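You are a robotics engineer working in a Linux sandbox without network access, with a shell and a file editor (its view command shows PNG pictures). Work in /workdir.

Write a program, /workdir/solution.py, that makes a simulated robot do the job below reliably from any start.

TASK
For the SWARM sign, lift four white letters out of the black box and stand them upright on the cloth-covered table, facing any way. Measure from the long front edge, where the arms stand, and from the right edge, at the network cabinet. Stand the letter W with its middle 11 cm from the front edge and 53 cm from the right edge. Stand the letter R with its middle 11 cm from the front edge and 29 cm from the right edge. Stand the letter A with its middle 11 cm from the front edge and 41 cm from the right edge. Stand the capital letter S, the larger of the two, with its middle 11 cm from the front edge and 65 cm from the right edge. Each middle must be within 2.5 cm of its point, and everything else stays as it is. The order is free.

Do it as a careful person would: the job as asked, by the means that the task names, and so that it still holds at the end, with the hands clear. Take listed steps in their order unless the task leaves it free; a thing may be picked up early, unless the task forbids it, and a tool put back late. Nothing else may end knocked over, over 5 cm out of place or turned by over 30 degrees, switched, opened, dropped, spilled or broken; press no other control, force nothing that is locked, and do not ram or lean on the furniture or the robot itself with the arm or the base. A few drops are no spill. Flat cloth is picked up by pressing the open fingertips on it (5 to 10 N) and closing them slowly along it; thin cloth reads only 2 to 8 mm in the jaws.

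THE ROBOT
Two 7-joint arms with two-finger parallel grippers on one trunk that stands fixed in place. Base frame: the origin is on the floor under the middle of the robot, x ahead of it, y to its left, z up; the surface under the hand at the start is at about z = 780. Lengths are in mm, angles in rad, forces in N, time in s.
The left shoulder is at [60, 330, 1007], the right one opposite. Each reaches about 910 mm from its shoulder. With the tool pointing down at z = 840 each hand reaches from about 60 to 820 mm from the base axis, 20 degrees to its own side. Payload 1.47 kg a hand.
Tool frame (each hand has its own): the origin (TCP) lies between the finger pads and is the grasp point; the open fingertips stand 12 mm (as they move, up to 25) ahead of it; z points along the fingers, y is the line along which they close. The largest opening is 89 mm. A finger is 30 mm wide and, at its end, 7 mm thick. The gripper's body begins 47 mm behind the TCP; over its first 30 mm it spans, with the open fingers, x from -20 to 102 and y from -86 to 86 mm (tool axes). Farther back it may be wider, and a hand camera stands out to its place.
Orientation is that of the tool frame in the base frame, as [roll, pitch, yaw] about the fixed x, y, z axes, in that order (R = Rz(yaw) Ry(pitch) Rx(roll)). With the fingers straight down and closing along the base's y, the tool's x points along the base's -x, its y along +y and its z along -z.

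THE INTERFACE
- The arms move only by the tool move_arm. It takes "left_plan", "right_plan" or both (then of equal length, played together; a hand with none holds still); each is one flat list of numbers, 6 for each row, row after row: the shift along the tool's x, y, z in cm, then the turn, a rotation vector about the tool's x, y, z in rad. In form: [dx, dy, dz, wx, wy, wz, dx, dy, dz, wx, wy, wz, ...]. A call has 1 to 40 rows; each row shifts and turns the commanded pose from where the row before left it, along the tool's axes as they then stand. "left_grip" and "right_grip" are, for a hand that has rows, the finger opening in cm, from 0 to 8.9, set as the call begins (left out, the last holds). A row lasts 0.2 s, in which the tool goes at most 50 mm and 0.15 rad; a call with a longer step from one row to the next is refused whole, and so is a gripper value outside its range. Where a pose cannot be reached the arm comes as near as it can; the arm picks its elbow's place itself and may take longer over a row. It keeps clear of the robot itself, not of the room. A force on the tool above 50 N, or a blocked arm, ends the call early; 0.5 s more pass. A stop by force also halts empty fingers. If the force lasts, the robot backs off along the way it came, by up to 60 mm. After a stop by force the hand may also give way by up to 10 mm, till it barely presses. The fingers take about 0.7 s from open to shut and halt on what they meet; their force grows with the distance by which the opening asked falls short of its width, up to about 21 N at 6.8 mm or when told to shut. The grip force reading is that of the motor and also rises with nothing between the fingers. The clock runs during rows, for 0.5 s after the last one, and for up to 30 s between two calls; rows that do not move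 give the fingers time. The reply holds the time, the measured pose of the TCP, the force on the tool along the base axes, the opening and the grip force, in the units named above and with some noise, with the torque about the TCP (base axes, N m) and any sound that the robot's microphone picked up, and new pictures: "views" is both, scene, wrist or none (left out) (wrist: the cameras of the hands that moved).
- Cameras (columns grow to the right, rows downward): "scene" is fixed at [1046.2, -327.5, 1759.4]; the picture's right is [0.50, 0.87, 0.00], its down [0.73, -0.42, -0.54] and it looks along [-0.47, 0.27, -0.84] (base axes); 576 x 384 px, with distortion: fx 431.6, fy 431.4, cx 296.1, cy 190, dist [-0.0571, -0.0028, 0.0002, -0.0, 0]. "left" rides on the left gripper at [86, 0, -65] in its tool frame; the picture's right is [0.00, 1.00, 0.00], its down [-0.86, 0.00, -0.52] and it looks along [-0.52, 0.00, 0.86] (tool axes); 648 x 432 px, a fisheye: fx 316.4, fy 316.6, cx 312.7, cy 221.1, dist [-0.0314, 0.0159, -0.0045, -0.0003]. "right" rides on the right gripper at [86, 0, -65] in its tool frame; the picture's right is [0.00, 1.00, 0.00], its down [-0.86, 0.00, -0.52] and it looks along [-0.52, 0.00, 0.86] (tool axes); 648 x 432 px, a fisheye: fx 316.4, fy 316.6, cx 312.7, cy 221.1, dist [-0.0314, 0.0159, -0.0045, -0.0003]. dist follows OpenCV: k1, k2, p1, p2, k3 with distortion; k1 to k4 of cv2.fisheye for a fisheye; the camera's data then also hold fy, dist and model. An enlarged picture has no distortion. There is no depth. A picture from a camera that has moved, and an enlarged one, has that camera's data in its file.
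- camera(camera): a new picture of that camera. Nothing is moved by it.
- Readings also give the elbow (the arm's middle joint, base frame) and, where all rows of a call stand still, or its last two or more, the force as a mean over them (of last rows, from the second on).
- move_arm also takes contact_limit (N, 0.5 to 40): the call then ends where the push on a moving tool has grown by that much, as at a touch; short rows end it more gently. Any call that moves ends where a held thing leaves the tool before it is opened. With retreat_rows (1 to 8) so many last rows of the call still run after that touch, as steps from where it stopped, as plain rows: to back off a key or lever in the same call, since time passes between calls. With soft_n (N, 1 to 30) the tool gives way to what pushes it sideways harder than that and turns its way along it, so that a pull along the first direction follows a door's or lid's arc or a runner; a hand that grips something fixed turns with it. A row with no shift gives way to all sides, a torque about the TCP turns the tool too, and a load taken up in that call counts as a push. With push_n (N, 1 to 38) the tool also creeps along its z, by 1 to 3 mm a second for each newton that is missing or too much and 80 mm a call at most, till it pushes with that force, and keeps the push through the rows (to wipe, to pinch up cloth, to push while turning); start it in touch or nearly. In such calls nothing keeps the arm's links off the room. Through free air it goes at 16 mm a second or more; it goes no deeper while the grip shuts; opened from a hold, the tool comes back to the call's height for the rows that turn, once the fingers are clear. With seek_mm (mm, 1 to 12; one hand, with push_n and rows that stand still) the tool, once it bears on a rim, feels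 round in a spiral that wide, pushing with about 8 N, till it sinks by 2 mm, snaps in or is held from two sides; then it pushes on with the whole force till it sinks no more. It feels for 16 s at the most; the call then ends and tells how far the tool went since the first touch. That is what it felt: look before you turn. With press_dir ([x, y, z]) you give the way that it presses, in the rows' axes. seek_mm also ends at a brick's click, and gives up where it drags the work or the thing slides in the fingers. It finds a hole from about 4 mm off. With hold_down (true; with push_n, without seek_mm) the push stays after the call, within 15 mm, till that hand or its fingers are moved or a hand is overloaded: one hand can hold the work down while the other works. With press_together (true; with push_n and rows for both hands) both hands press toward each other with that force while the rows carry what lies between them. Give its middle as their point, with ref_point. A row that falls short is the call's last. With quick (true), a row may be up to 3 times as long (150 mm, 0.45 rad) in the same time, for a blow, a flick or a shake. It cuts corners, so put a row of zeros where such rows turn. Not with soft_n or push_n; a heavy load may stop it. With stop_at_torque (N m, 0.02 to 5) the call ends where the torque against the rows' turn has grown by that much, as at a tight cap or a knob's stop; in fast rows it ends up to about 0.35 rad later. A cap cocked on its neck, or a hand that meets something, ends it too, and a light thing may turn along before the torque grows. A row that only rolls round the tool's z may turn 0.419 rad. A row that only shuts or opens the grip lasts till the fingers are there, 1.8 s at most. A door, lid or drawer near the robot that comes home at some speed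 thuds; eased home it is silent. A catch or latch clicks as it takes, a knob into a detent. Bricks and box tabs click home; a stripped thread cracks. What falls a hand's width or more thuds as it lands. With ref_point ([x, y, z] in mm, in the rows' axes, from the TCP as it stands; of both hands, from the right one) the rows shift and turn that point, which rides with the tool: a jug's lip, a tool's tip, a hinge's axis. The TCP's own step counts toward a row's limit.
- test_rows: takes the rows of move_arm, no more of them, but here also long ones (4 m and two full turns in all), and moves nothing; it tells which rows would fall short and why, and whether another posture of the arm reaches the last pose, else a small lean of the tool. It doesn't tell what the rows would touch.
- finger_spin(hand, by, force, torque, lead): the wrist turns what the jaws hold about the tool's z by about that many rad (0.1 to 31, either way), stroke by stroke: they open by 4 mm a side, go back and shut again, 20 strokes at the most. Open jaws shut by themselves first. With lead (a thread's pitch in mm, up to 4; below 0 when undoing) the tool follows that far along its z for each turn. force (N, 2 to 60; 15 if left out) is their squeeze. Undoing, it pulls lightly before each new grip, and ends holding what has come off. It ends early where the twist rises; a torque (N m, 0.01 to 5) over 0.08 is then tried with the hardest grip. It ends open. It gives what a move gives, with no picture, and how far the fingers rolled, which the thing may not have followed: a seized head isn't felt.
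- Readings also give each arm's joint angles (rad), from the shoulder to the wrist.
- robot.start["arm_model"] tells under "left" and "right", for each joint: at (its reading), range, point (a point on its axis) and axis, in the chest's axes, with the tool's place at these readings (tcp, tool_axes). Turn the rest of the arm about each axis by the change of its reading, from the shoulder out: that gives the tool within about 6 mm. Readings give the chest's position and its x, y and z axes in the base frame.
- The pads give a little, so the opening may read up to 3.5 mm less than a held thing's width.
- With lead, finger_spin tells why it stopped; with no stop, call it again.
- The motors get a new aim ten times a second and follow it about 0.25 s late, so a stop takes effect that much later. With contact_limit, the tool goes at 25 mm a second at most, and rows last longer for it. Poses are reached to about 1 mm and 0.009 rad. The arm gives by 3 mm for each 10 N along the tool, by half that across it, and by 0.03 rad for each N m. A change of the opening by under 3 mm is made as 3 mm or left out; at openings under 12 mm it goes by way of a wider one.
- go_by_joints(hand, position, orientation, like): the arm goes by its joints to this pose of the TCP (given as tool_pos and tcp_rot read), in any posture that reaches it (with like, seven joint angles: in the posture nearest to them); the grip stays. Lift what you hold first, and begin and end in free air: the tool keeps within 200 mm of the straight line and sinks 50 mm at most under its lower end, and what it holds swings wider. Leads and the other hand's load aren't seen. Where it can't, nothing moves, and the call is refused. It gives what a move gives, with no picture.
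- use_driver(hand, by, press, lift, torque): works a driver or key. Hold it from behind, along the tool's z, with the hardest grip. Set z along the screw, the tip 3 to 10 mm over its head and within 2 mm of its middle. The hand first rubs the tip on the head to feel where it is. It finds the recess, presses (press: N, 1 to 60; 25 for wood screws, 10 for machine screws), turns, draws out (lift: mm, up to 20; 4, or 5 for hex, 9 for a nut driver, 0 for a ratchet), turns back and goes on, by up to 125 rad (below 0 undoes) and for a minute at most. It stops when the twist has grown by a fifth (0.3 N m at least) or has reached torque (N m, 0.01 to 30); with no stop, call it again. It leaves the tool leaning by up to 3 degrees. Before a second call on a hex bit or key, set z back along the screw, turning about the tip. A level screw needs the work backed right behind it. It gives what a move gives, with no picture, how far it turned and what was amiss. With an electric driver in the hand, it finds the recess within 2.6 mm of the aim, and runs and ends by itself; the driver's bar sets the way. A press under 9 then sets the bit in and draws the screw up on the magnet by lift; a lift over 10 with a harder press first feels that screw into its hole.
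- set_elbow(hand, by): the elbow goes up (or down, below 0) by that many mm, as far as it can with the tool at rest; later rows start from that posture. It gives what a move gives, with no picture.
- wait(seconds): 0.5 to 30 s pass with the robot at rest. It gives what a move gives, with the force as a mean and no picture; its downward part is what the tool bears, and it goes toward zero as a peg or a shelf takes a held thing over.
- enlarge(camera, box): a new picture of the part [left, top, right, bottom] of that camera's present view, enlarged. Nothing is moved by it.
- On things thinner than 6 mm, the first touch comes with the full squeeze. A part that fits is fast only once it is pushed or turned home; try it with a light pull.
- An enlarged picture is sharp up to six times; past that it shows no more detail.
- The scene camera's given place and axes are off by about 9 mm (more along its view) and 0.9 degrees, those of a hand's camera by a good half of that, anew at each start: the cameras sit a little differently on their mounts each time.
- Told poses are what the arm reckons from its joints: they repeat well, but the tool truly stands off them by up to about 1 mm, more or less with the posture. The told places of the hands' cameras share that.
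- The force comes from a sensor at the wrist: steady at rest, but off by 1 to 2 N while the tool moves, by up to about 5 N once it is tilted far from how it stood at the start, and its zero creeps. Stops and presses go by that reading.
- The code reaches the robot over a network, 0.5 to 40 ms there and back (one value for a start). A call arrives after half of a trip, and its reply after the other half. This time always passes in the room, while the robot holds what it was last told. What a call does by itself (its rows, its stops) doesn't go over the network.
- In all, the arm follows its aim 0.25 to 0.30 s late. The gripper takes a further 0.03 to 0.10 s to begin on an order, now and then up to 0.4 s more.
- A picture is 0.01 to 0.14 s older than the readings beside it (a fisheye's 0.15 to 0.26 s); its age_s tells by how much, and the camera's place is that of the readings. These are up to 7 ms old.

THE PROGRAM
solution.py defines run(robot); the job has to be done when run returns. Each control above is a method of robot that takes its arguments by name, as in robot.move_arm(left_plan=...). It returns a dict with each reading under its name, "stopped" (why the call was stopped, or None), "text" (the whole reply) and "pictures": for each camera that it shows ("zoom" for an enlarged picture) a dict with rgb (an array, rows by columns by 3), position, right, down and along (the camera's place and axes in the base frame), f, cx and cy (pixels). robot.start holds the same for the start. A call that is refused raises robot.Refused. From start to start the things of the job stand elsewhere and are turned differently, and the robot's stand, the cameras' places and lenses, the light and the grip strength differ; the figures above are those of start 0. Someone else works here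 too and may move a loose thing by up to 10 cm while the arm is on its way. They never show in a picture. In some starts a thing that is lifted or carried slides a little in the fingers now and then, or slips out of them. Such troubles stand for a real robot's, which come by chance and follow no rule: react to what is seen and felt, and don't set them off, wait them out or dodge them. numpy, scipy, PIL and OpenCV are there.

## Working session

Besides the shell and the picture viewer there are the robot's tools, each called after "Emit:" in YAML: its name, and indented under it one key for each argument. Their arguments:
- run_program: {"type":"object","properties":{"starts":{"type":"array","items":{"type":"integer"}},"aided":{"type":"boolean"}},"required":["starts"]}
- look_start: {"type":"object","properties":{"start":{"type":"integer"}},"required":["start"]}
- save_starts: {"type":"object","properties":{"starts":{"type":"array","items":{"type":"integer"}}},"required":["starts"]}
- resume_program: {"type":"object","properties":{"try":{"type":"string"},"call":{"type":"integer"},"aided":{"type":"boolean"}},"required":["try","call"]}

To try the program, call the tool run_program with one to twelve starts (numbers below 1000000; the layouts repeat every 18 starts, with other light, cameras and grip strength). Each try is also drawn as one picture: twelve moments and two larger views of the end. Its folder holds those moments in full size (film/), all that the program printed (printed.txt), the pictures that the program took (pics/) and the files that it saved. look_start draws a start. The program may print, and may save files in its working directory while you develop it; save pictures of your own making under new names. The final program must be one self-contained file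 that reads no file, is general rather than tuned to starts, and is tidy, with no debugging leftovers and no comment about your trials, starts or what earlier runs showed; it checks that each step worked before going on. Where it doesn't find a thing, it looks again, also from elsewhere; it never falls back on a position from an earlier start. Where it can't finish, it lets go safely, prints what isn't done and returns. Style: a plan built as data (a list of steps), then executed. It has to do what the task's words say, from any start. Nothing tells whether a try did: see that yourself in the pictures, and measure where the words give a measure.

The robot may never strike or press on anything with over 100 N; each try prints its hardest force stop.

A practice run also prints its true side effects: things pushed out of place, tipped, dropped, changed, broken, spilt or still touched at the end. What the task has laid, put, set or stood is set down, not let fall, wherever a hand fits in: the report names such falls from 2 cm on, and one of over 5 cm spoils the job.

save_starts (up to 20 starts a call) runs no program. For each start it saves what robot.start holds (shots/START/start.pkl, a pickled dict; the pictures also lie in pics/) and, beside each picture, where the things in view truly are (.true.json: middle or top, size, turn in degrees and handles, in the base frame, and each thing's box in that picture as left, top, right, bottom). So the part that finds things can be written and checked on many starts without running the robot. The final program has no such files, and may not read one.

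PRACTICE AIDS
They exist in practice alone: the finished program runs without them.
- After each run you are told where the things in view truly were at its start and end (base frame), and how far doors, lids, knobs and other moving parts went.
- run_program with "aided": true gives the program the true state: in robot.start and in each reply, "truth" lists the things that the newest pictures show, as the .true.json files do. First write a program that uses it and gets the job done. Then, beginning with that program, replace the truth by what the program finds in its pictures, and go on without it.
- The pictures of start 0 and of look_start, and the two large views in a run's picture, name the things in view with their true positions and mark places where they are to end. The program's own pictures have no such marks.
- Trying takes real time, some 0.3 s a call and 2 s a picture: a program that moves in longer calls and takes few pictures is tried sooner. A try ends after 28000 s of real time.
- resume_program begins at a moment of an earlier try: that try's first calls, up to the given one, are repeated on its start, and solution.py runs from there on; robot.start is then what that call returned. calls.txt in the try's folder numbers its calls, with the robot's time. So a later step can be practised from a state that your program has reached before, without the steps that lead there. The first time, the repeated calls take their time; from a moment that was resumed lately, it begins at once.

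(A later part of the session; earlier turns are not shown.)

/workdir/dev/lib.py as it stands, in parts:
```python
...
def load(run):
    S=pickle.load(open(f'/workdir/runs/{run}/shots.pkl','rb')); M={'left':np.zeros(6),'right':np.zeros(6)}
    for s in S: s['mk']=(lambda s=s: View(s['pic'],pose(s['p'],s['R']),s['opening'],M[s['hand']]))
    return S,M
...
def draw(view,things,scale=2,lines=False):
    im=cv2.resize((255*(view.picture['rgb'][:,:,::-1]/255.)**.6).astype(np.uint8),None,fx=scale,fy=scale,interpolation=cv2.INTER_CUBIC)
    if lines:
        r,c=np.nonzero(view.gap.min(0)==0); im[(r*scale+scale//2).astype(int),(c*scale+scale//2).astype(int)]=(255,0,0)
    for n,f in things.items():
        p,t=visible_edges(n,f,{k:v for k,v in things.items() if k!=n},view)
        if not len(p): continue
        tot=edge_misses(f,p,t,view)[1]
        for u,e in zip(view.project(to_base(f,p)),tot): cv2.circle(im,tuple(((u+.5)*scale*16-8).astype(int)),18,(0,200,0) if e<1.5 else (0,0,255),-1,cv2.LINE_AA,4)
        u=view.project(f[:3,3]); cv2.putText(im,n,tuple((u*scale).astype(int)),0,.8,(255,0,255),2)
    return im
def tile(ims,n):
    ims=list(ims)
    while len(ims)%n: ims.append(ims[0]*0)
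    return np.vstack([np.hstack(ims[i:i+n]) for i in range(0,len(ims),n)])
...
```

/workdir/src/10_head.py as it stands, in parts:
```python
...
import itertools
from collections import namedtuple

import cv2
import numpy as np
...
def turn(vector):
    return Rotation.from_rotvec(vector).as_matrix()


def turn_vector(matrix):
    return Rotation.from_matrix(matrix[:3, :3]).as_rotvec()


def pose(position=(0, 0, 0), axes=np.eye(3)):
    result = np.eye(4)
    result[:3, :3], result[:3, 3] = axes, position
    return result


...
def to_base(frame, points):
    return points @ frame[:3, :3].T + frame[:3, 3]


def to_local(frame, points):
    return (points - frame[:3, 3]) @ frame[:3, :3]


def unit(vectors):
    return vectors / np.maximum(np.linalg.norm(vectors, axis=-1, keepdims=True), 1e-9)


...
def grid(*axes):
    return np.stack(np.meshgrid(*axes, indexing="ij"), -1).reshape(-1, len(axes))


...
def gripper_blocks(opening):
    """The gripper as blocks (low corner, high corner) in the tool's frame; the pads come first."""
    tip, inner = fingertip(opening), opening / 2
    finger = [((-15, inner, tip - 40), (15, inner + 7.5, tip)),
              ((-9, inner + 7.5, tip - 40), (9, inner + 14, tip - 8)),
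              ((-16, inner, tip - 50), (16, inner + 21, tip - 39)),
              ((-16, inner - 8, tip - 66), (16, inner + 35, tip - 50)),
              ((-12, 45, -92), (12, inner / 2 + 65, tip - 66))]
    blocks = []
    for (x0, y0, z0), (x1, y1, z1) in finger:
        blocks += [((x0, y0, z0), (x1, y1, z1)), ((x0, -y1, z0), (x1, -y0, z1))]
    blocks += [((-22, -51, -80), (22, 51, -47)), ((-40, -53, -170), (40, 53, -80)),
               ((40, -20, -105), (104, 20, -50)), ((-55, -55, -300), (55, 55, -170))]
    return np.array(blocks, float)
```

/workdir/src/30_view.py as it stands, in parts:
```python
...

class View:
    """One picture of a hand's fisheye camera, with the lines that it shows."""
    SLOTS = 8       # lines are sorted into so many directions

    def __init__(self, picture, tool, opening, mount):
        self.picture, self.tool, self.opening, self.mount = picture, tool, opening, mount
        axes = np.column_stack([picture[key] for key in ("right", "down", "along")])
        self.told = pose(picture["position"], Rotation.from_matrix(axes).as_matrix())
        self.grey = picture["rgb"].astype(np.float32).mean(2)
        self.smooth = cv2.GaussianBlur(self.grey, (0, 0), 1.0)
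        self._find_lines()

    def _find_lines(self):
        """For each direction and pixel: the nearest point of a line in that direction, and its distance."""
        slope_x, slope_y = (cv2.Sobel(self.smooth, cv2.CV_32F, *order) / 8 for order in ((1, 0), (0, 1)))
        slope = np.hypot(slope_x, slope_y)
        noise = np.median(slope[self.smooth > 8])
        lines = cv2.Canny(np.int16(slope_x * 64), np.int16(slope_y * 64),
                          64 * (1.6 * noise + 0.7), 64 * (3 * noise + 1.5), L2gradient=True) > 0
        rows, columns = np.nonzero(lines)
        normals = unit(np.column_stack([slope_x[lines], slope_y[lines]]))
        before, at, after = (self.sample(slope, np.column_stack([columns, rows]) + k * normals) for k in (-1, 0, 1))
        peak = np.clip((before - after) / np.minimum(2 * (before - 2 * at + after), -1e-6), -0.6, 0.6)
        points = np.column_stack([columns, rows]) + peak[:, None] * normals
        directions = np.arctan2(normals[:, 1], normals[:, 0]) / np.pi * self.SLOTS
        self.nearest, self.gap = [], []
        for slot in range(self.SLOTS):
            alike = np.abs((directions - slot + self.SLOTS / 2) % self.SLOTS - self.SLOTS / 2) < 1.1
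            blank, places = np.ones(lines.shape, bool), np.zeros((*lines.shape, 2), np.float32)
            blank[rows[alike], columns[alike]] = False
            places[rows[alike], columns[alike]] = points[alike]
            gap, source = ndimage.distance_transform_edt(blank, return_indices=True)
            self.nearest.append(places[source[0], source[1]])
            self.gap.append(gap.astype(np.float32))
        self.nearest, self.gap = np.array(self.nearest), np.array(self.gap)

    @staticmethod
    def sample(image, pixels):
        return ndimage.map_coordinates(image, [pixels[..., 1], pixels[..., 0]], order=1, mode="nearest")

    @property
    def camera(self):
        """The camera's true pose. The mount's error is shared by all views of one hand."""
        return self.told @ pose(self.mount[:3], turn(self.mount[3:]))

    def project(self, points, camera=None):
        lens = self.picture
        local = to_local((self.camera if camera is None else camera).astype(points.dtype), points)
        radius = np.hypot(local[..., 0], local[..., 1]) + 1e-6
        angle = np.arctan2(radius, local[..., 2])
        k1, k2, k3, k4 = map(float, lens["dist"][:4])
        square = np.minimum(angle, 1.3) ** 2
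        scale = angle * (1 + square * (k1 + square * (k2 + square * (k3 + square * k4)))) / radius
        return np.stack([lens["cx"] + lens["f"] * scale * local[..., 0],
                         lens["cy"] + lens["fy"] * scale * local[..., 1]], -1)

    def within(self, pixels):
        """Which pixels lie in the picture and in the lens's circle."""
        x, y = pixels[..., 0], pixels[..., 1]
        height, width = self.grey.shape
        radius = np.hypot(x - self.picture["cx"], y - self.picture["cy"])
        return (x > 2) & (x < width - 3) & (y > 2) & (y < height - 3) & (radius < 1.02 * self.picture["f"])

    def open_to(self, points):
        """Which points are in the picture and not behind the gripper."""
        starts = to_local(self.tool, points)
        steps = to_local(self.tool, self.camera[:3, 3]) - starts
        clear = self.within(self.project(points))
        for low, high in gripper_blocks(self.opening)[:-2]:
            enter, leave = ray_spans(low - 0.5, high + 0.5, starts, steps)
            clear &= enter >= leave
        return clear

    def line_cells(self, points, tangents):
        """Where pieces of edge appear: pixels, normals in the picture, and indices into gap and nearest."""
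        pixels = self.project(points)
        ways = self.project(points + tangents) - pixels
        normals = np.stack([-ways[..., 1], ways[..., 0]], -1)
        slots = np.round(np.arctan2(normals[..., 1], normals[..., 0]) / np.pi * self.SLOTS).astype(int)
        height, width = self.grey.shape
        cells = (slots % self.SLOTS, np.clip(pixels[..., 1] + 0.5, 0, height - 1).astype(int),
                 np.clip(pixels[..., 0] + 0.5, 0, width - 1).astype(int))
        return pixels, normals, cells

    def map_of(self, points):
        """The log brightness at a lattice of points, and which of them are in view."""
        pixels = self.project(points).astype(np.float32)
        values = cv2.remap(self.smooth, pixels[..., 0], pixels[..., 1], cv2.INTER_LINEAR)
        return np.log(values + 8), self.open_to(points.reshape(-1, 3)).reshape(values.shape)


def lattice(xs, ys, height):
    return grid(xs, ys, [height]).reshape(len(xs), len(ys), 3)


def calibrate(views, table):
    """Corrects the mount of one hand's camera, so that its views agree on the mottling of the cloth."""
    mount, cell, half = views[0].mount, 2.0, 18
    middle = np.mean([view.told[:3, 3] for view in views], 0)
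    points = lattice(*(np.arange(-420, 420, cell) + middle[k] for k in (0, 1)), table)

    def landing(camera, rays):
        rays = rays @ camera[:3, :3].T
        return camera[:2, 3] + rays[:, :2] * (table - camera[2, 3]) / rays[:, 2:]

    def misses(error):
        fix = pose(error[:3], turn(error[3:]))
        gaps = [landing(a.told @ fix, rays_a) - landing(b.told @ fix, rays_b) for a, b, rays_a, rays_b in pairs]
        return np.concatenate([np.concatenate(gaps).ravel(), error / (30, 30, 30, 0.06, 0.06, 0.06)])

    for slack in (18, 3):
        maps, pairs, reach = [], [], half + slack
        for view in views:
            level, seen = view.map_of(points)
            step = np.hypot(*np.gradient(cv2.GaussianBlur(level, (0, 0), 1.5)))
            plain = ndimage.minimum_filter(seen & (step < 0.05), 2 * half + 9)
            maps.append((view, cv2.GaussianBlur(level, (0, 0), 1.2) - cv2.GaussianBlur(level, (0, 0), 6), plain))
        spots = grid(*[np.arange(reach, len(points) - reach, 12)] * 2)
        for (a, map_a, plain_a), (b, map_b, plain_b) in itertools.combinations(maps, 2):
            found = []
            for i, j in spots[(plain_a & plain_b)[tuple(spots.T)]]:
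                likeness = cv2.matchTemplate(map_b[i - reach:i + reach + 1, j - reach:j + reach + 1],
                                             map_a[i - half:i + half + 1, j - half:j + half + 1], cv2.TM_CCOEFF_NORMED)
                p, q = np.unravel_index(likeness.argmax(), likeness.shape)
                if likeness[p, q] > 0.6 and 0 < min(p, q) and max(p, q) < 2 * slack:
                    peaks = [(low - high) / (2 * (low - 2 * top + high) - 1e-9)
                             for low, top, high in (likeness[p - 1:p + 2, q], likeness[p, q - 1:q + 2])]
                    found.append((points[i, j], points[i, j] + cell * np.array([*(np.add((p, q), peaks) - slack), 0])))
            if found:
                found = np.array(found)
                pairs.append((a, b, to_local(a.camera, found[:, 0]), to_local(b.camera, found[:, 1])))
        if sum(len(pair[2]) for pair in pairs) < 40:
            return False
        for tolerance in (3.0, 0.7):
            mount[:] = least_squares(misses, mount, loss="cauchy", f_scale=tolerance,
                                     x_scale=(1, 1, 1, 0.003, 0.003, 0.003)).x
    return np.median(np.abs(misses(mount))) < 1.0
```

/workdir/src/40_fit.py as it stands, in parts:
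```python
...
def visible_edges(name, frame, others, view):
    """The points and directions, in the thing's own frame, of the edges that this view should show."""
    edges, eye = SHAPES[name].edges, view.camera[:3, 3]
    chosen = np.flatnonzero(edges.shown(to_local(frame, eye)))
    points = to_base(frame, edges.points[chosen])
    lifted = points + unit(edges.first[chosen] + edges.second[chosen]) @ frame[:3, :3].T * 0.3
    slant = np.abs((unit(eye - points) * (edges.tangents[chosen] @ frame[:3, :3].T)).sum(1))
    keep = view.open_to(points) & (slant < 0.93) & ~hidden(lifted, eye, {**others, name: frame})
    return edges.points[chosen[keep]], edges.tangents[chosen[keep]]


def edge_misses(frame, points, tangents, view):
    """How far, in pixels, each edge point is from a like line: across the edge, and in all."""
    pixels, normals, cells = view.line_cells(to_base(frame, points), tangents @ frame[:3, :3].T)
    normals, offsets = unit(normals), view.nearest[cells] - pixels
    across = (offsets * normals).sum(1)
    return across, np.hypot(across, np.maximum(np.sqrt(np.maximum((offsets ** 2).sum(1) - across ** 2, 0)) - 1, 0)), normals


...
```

View /tmp/a.png

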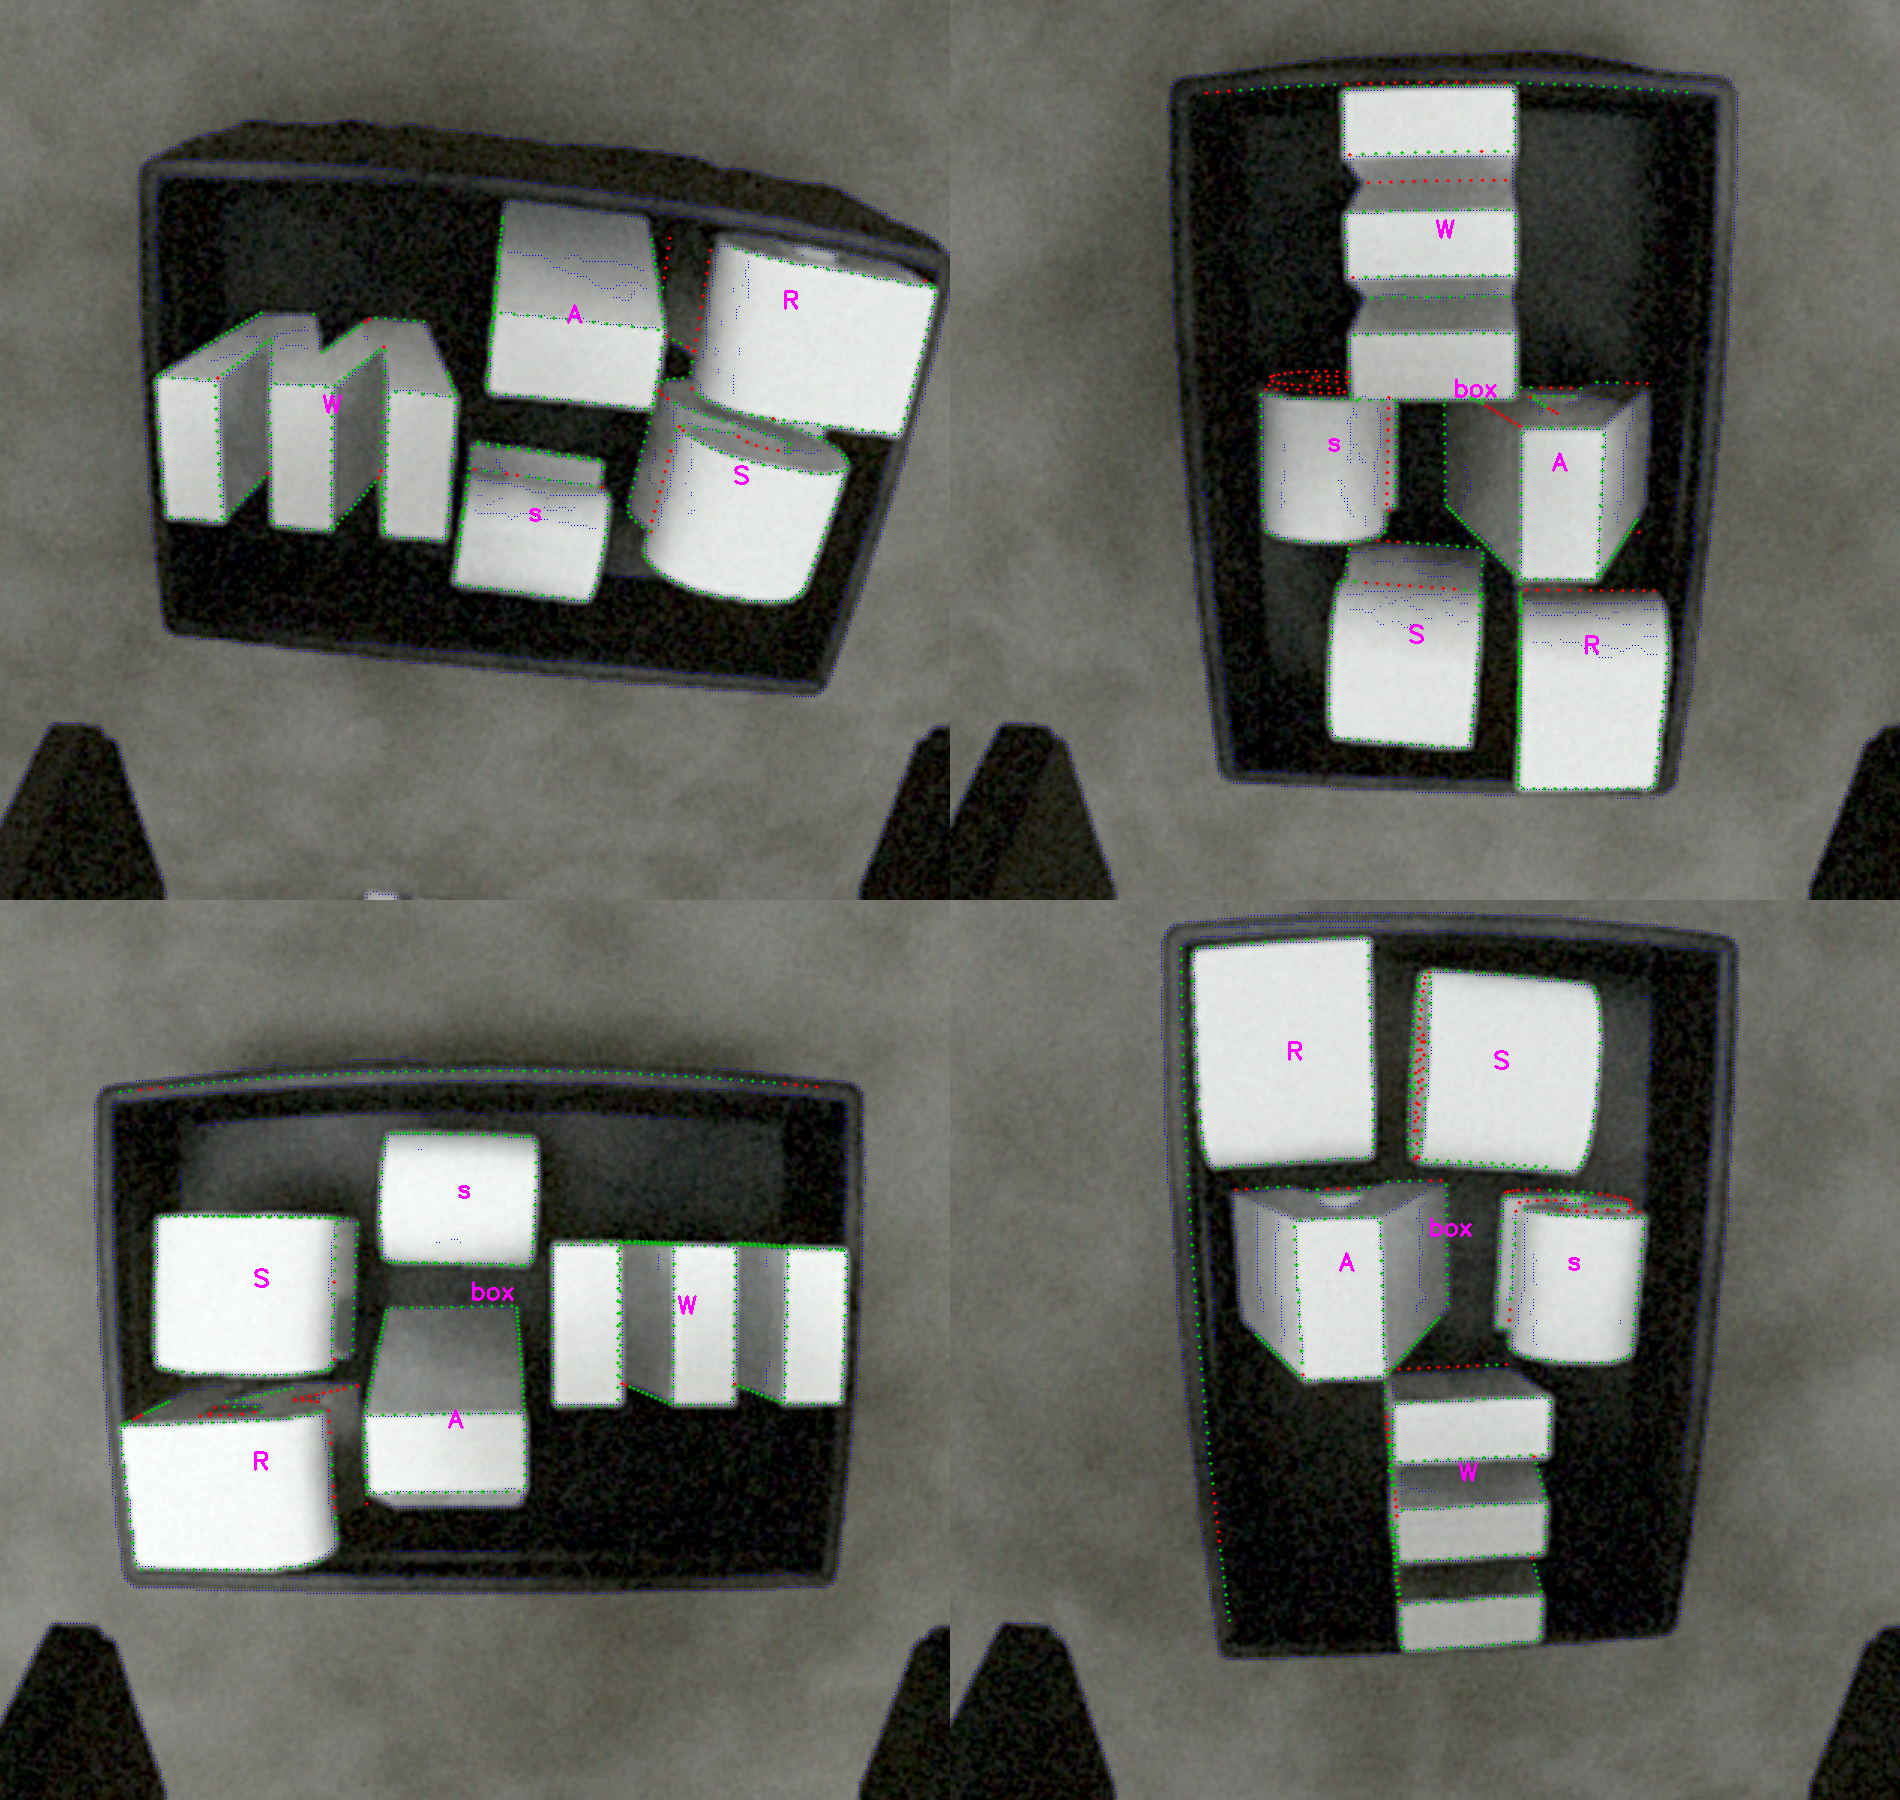

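```bash
cd /workdir && python - <<'E'
s=open('src/30_view.py').read()
a=s.index('class View:'); b=s.index('def lattice')
new='''class View:
    """One picture of a hand's fisheye camera, with the lines that it shows."""
    SLOTS = 8       # lines are sorted into so many directions

    def __init__(self, picture, tool, opening, mount):
        self.picture, self.mount = picture, mount
        axes = np.column_stack([picture[key] for key in ("right", "down", "along")])
        self.told = pose(picture["position"], Rotation.from_matrix(axes).as_matrix())
        self.grey = cv2.GaussianBlur(picture["rgb"].astype(np.float32).mean(2), (0, 0), 1.0)
        clear = np.zeros(self.grey.shape, np.uint8)
        cv2.circle(clear, (round(picture["cx"]), round(picture["cy"])), round(1.02 * picture["f"]), 1, -1)
        for low, high in gripper_blocks(opening)[:6]:
            corners = self.project(to_base(tool, grid(*zip(low, high))))
            cv2.fillConvexPoly(clear, cv2.convexHull(corners.round().astype(np.int32)), 0)
        self.clear = ndimage.binary_erosion(clear, iterations=3)

    @property
    def camera(self):
        """The camera's true pose. The mount's error is shared by all views of one hand."""
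        return self.told @ pose(self.mount[:3], turn(self.mount[3:]))

    def project(self, points):
        lens = self.picture
        local = to_local(self.camera, points).astype(np.float32)
        radius = np.hypot(local[..., 0], local[..., 1]) + 1e-6
        angle = np.arctan2(radius, local[..., 2])
        k1, k2, k3, k4 = map(float, lens["dist"][:4])
        square = np.minimum(angle, 1.3) ** 2
        scale = angle * (1 + square * (k1 + square * (k2 + square * (k3 + square * k4)))) / radius
        return np.stack([lens["cx"] + lens["f"] * scale * local[..., 0],
                         lens["cy"] + lens["fy"] * scale * local[..., 1]], -1)

    def cells(self, pixels):
        height, width = self.grey.shape
        return (np.clip(pixels[..., 1] + 0.5, 0, height - 1).astype(int),
                np.clip(pixels[..., 0] + 0.5, 0, width - 1).astype(int))

    def brightness(self, points):
        """The log brightness at the points, and which of them are in view, clear of the fingers."""
        pixels = self.project(points)
        return np.log(sample(self.grey, pixels) + 8), self.clear[self.cells(pixels)]

    @cached_property
    def lines(self):
        """For each direction and pixel, the nearest point of a line in that direction."""
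        slope_x, slope_y = (cv2.Sobel(self.grey, cv2.CV_32F, *order) / 8 for order in ((1, 0), (0, 1)))
        slope = np.hypot(slope_x, slope_y)
        noise = np.median(slope[self.clear])
        marked = cv2.Canny(np.int16(slope_x * 64), np.int16(slope_y * 64),
                           64 * (1.6 * noise + 0.7), 64 * (3 * noise + 1.5), L2gradient=True) > 0
        pixels = np.argwhere(marked)[:, ::-1]
        normals = unit(np.column_stack([slope_x[marked], slope_y[marked]]))
        points = pixels + normals * summit(*(sample(slope, pixels + k * normals) for k in (-1, 0, 1)))[:, None]
        directions = np.arctan2(normals[:, 1], normals[:, 0]) / np.pi * self.SLOTS
        nearest = []
        for slot in range(self.SLOTS):
            alike = np.abs((directions - slot + self.SLOTS / 2) % self.SLOTS - self.SLOTS / 2) < 1.1
            blank, places = np.ones(marked.shape, bool), np.full((*marked.shape, 2), -99, np.float32)
            blank[self.cells(pixels[alike])], places[self.cells(pixels[alike])] = False, points[alike]
            rows, columns = ndimage.distance_transform_edt(blank, return_distances=False, return_indices=True)
            nearest.append(places[rows, columns])
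        return np.array(nearest)

    def misses(self, points, tangents):
        """From pieces of edge to the nearest like line, in pixels; and the edges' normals in the picture."""
        pixels = self.project(points)
        normals = (self.project(points + tangents) - pixels)[..., ::-1] * (-1, 1)
        slots = np.round(np.arctan2(normals[..., 1], normals[..., 0]) / np.pi * self.SLOTS).astype(int)
        return self.lines[(slots % self.SLOTS, *self.cells(pixels))] - pixels, normals


def sample(image, pixels):
    return ndimage.map_coordinates(image, [pixels[..., 1], pixels[..., 0]], order=1, mode="nearest")


def summit(before, at, after):
    """Where the parabola through three samples peaks, from the middle one."""
    return np.clip((before - after) / np.minimum(2 * (before - 2 * at + after), -1e-6), -0.6, 0.6)


'''
s=s[:a]+new+s[b:]
s=s.replace("view.map_of(points)","view.brightness(points)")
s=s.replace('''                    peaks = [(low - high) / (2 * (low - 2 * top + high) - 1e-9)
                             for low, top, high in (likeness[p - 1:p + 2, q], likeness[p, q - 1:q + 2])]
                    found.append((points[i, j], points[i, j] + cell * np.array([*(np.add((p, q), peaks) - slack), 0])))
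''','''                    shift = (p - slack + summit(*likeness[p - 1:p + 2, q]), q - slack + summit(*likeness[p, q - 1:q + 2]), 0)
                    found.append((points[i, j], points[i, j] + cell * np.array(shift)))
''')
open('src/30_view.py','w').write(s)
s=open('src/10_head.py').read()
s=s.replace("from collections import namedtuple\n","from collections import namedtuple\nfrom functools import cached_property\n")
open('src/10_head.py','w').write(s)
s=open('src/40_fit.py').read()
s=s.replace("keep = view.open_to(points) &","keep = view.brightness(points)[1] &")
s=s.replace('''    pixels, normals, cells = view.line_cells(to_base(frame, points), tangents @ frame[:3, :3].T)
    normals, offsets = unit(normals), view.nearest[cells] - pixels
''','''    offsets, normals = view.misses(to_base(frame, points), tangents @ frame[:3, :3].T)
    normals = unit(normals)
''')
open('src/40_fit.py','w').write(s)
s=open('dev/lib.py').read()
s=s.replace("r,c=np.nonzero(view.gap.min(0)==0); im[(r*scale+scale//2).astype(int),(c*scale+scale//2).astype(int)]=(255,0,0)","q=np.unique(view.lines.reshape(-1,2),axis=0); q=((q[(q>0).all(1)]+.5)*scale).astype(int).clip(0,np.array(im.shape[1::-1])-1); im[q[:,1],q[:,0]]=(255,0,0)")
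s+='''
RUNS=['008_start6','008_start4','008_start7','008_start16','008_start13','008_start2','007_start10']
import os
def loadcal(run):
    S,M=load(run); f=f'/tmp/mount_{run}.pkl'
    if os.path.exists(f):
        for h,m in pickle.load(open(f,'rb')).items(): M[h][:]=m
    else:
        for h in M: calibrate([s['mk']() for s in S if s['tag']=='calib' and s['hand']==h],780)
        pickle.dump(M,open(f,'wb'))
    return S,M
'''
open('dev/lib.py','w').write(s)
E
cd dev && cat > t2.py <<'E'
from lib import *
import cProfile,pstats
S,M=load(RUNS[0])
cProfile.run("calibrate([s['mk']() for s in S if s['tag']=='calib' and s['hand']=='left'],780)",'/tmp/prof')
pstats.Stats('/tmp/prof').sort_stats('tottime').print_stats(6)
ims=[]
for run in RUNS:
    S,M=loadcal(run); print(run,[(m[:3],np.degrees(m[3:])) for m in M.values()])
    P=lattice(np.arange(800,200,-2.),np.arange(500,-700,-2.),780)
    row=[]
    for s in S:
        if s['tag']=='calib' and run in RUNS[:2]:
            v=s['mk'](); l,seen=v.brightness(P); l=l-np.median(l[seen]); ims.append((np.clip(128+l*150,0,255)*seen).astype(np.uint8))
cv2.imwrite('/tmp/a.png',cv2.resize(tile(ims,4),None,fx=.8,fy=.8,interpolation=cv2.INTER_AREA))
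E
rm -f /tmp/a.png; time python t2.py 2>&1 | grep -v '^$'
```

```text
Fri Dec 25 12:26:14 2026    /tmp/prof
         54856 function calls (54786 primitive calls) in 6.346 seconds
   Ordered by: internal time
   List reduced from 291 to 6 due to restriction <6>
   ncalls  tottime  percall  cumtime  percall filename:lineno(function)
     1744    5.183    0.003    5.183    0.003 {matchTemplate}
        1    0.218    0.218    6.192    6.192 solution:335(calibrate)
       56    0.181    0.003    0.181    0.003 solution:86(to_local)
        8    0.116    0.014    0.116    0.014 {built-in method scipy.ndimage._nd_image.geometric_transform}
      254    0.069    0.000    0.069    0.000 {method 'reduce' of 'numpy.ufunc' objects}
     3472    0.057    0.000    0.130    0.000 solution:326(summit)
008_start6 [(array([-2.9 ,  3.63,  6.96]), array([-0.38, -0.09, -0.26])), (array([-0.7 , -0.65, 12.74]), array([-0.35,  0.26, -0.26]))]
008_start4 [(array([ 2.58, -3.88,  2.8 ]), array([-0.38, -0.06, -0.16])), (array([ -0.95,   3.03, -11.69]), array([-0.29,  0.18, -0.24]))]
008_start7 [(array([ -0.86,   1.41, -13.42]), array([ 0.12,  0.01, -0.36])), (array([ 4.24,  5.68, -9.68]), array([ 0.41, -0.12, -0.23]))]
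008_start16 [(array([ 2.86, -0.34, -4.19]), array([ 0.21,  0.47, -0.38])), (array([-3.32,  4.85,  5.91]), array([-0.43,  0.14,  0.03]))]
008_start13 [(array([ -0.55,   0.87, -10.03]), array([-0.34,  0.6 , -0.35])), (array([ 4.05, -1.29, 11.77]), array([-0.26,  0.13, -0.55]))]
008_start2 [(array([ 1.97,  4.19, -3.4 ]), array([-0.35, -0.03,  0.24])), (array([-2.65, -1.94,  5.63]), array([ 0.15,  0.1 , -0.08]))]
007_start10 [(array([0.3 , 0.18, 7.18]), array([ 0.32, -0.08,  0.04])), (array([0.1 , 0.15, 2.19]), array([-0.2 ,  0.55, -0.18]))]
real	1m49.463s
user	1m50.987s
sys	0m1.905s
```

View /tmp/a.png

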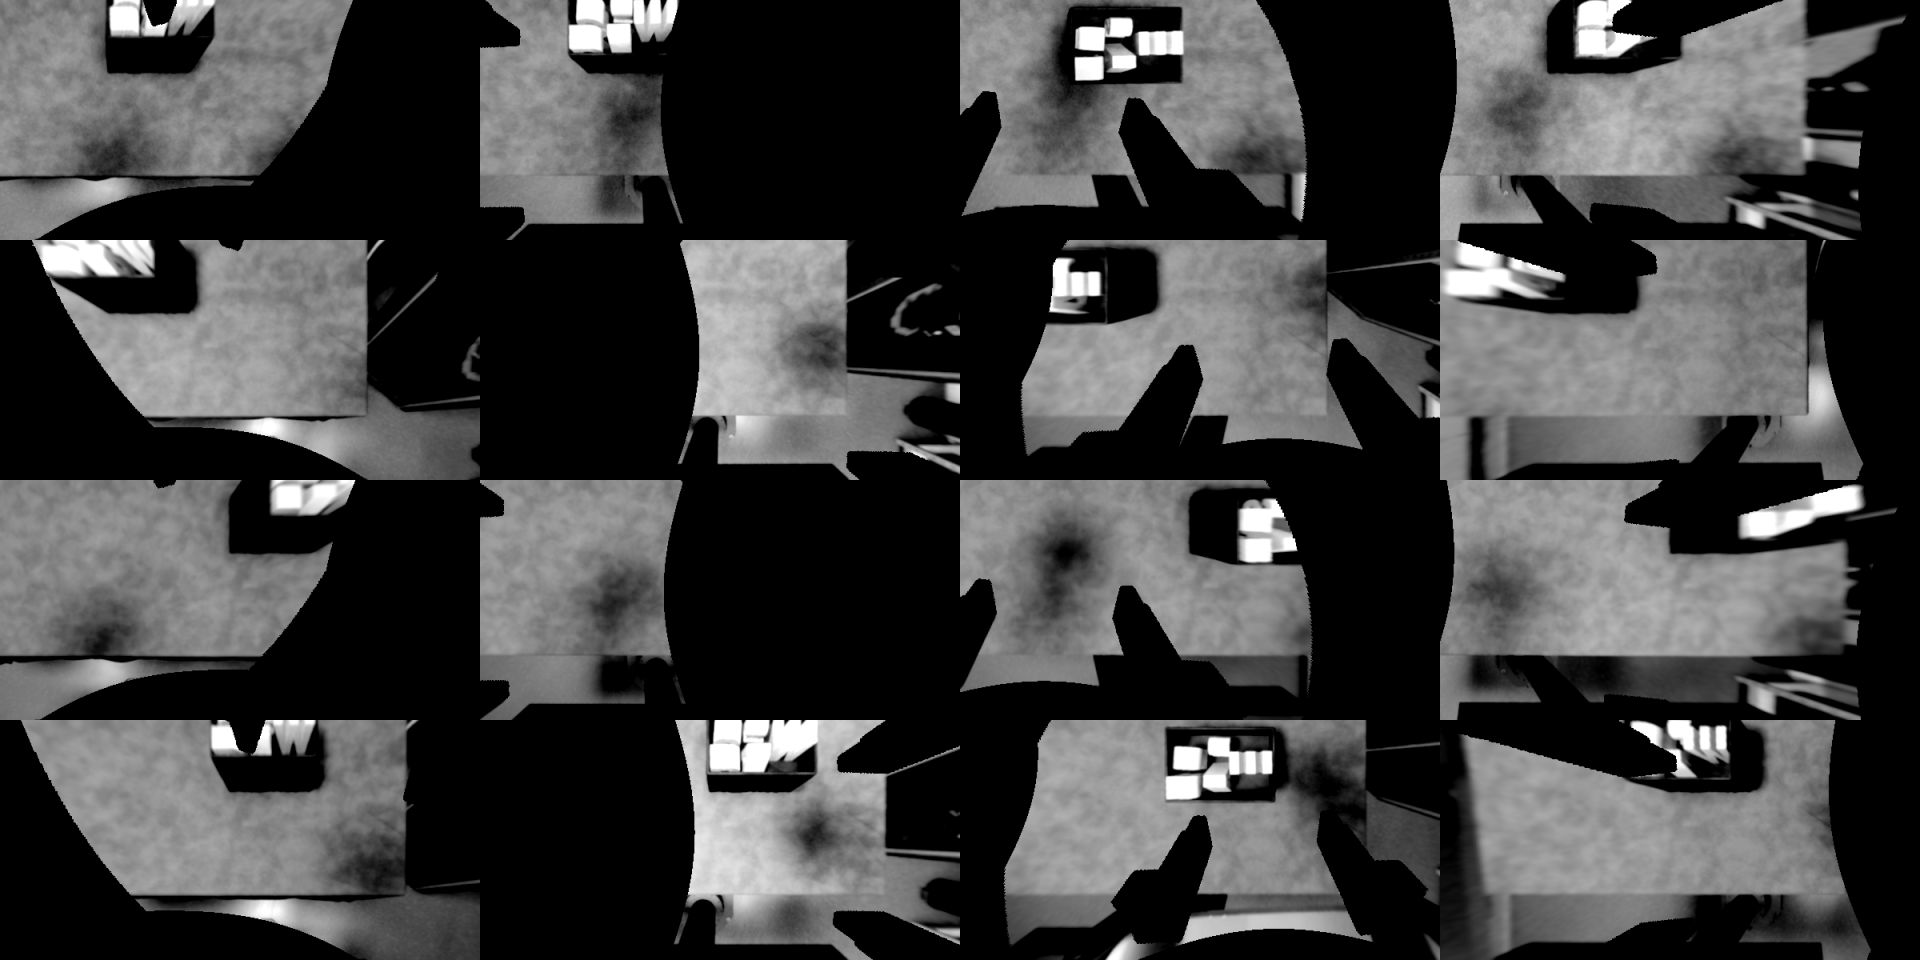

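```bash
cd /workdir && python - <<'E'
import cv2,numpy as np,time,json,glob
a=np.random.rand(73,73).astype(np.float32);b=a[:37,:37].copy()
def t(n):
    t0=time.time()
    for i in range(200): cv2.matchTemplate(a,b,cv2.TM_CCOEFF_NORMED)
    print(n,(time.time()-t0)/200*1e3)
t('def'); cv2.setNumThreads(1); t('1thr'); cv2.ipp.setUseIPP(False); t('noipp')
for s in (0,4,7):
    d=json.load(open(glob.glob(f'shots/{s}/pics/*scene.true.json')[0]))
    d=d if isinstance(d,list) else d.get('things',d)
    for t_ in d:
        if 'letter' not in t_['name']: print(s,{k:v for k,v in t_.items() if k!='box'})
E
```

```text
def 3.000715970993042
1thr 2.8661751747131348
noipp 0.2110433578491211
0 {'name': "table's front strip", 'top': [509.0, 83.0, 780.0], 'size': [1185.0, 288.0], 'yaw': -90.0}
4 {'name': "table's front strip", 'top': [509.0, 82.0, 780.0], 'size': [1185.0, 288.0], 'yaw': -90.0}
7 {'name': "table's front strip", 'top': [509.0, 132.0, 780.0], 'size': [1185.0, 288.0], 'yaw': -90.0}
```

```bash
cd /workdir && sed -i 's/^    mount, cell, half = views\[0\].mount, 2.0, 18/    cv2.ipp.setUseIPP(False)        # without it, small patches are matched ten times as fast\n&/' src/30_view.py && cd dev && python - <<'E'
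from lib import *
ims=[]
S,M=loadcal('008_start4')
for s in S:
    if s['tag']=='calib' and s['hand']=='right': ims.append((255*(s['pic']['rgb'][:,:,::-1]/255.)**.6).astype(np.uint8))
for k in (4,7):
    im=cv2.imread(glob.glob(f'/workdir/shots/{k}/pics/*scene.png')[0]); ims.append(cv2.resize((255*(im/255.)**.6).astype(np.uint8),(648,432)))
cv2.imwrite('/tmp/a.png',tile(ims,3))
E
```

```text
(no output)
```

View /tmp/a.png

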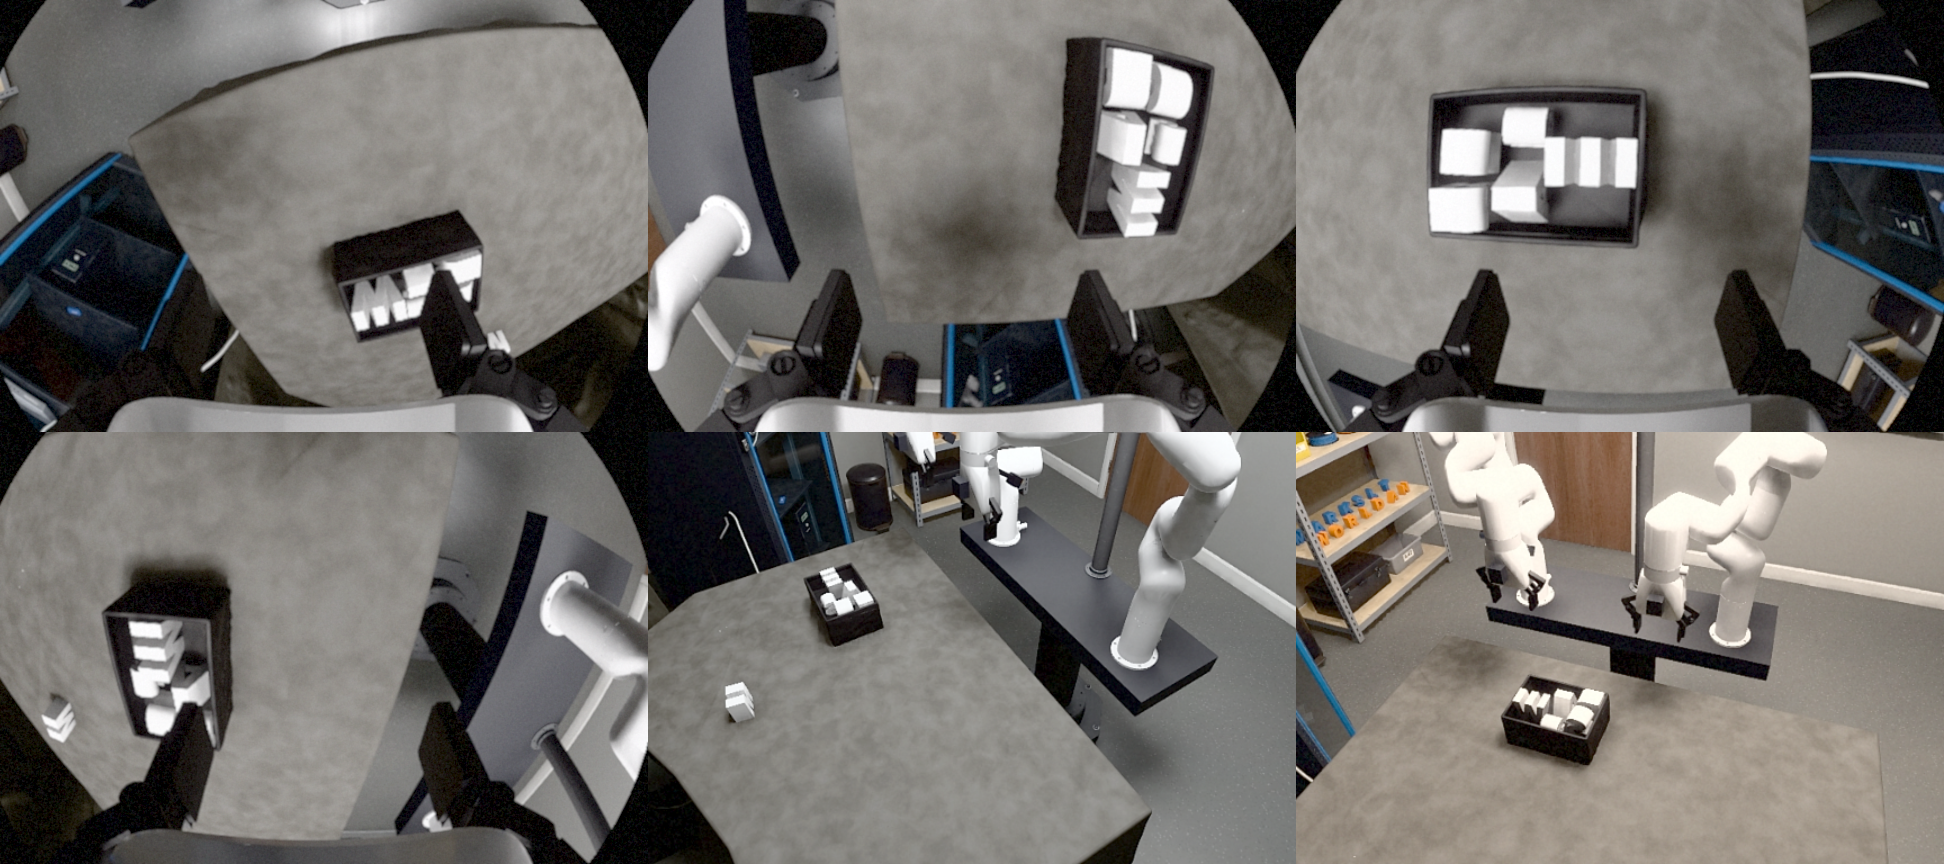

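```bash
cd /workdir && python - <<'E'
s=open('src/30_view.py').read()
s=s.replace("        self.clear = ndimage.binary_erosion","        clear[int(0.9 * len(clear)):] = 0       # the camera's bracket\n        self.clear = ndimage.binary_erosion")
s+='''def table_edge(views, height, outward, offsets, lengths, slopes):
    """The innermost long line, at the table's height, that all views show. Gives a point on it and its normal."""
    way, step = np.cross(Z, outward), offsets[1] - offsets[0]
    points = offsets[:, None, None] * outward + lengths[:, None] * way + height * Z
    strength, count = 0, 0
    for view in views:
        level, seen = view.brightness(points)
        seen = ndimage.minimum_filter(seen, 7)
        slope = np.gradient(ndimage.gaussian_filter(level, (0.7, 1)), step, axis=0)
        strength, count = strength + seen * np.minimum(np.abs(slope) / 0.02, 1), count + seen
    columns = np.broadcast_to(np.arange(len(lengths)), (len(slopes), len(offsets), len(lengths)))
    rows = (np.arange(len(offsets))[:, None] + slopes[:, None, None] * (lengths - lengths.mean()) / step)
    strength, count = (ndimage.map_coordinates(np.float32(image), [rows, columns], order=1).sum(2)
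                       for image in (strength, count))
    scores = strength / (count + 0.2 * len(lengths))
    best = scores.max(0)
    peaks = best - ndimage.grey_opening(best, round(40 / step))
    found = np.flatnonzero((best == ndimage.maximum_filter(best, round(30 / step))) & (peaks > 0.2) & (best > 0.5))
    DBG.append((offsets,best,peaks))
    if not len(found):
        return None
    slope = slopes[scores[:, found[0]].argmax()]
    return offsets[found[0]] * outward + lengths.mean() * way, unit(outward - slope * way)


def table_frame(views, height):
    """The table's top: its origin at the front right corner, x away from the front edge, y to the left."""
    front = table_edge(views, height, -X, np.arange(-620.0, -150), np.arange(-400.0, 400, 8), np.linspace(-0.2, 0.2, 101))
    if front is None:
        return None
    ahead, left = -front[1], np.cross(Z, -front[1])
    depth = front[0] @ ahead
    right = table_edge(views, height, -left, np.arange(200.0, 800), depth + np.arange(20.0, 400, 8), np.zeros(1))
    if right is None:
        return None
    return pose(depth * ahead + (right[0] @ left) * left + height * Z, np.column_stack([ahead, left, Z]))

DBG=[]
'''
open('src/30_view.py','w').write(s)
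s=open('src/10_head.py').read()
s=s.replace("((40, -20, -105), (104, 20, -50))","((22, -35, -105), (104, 35, -47))")
open('src/10_head.py','w').write(s)
E
rm /tmp/mount_*; cd dev; cat > t3.py <<'E'
from lib import *
im=np.full((7*130,1500,3),255,np.uint8)
for k,run in enumerate(RUNS):
    S,M=loadcal(run); V=[s['mk']() for s in S if s['tag']=='calib']; t0=time.time()
    f=table_frame(V,780)
    st=[t for s in S for t in s['truth'] if 'strip' in t['name']][0]['top']
    print(run,None if f is None else (f[:2,3]-[st[0]-149,st[1]-602.5],np.degrees(turn_vector(f))[2].round(2)),round(time.time()-t0,1),[m[:3] for m in M.values()])
    for j,(o,b,p) in enumerate(DBG):
        for c,col in ((b,(0,0,0)),(p,(0,0,255))): cv2.polylines(im,[np.c_[j*700+np.arange(len(o)),k*130+125-c*120].astype(np.int32)],False,col)
        cv2.line(im,(0,k*130+65),(1500,k*130+65),(0,200,0))
    DBG.clear()
cv2.imwrite('/tmp/a.png',im)
E
rm -f /tmp/a.png; time python t3.py
```

```text
008_start6 (array([263.38,   2.47]), np.float64(0.46)) 2.0 [array([-2.89,  3.64,  6.9 ]), array([-0.7 , -0.7 , 12.65])]
008_start4 (array([257.94,   9.02]), np.float64(-0.23)) 1.4 [array([ 2.59, -3.89,  2.79]), array([ -0.95,   3.04, -11.69])]
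008_start7 (array([2.12, 4.05]), np.float64(-0.23)) 1.3 [array([ -0.85,   1.41, -13.36]), array([ 4.24,  5.68, -9.68])]
008_start16 (array([5.07, 6.76]), np.float64(0.23)) 1.3 [array([ 2.86, -0.38, -4.43]), array([-3.37,  4.81,  5.55])]
008_start13 (array([255.85,   5.56]), np.float64(-0.46)) 1.4 [array([ -0.56,   0.87, -10.05]), array([ 4.04, -1.29, 11.63])]
008_start2 (array([6.08, 3.76]), np.float64(0.23)) 1.4 [array([ 1.96,  4.25, -3.07]), array([-2.66, -1.93,  5.7 ])]
007_start10 (array([4. , 5.5]), np.float64(-0.0)) 2.0 [array([0.27, 0.17, 7.06]), array([0.08, 0.14, 2.15])]
real	0m27.205s
user	0m24.321s
sys	0m5.707s
```

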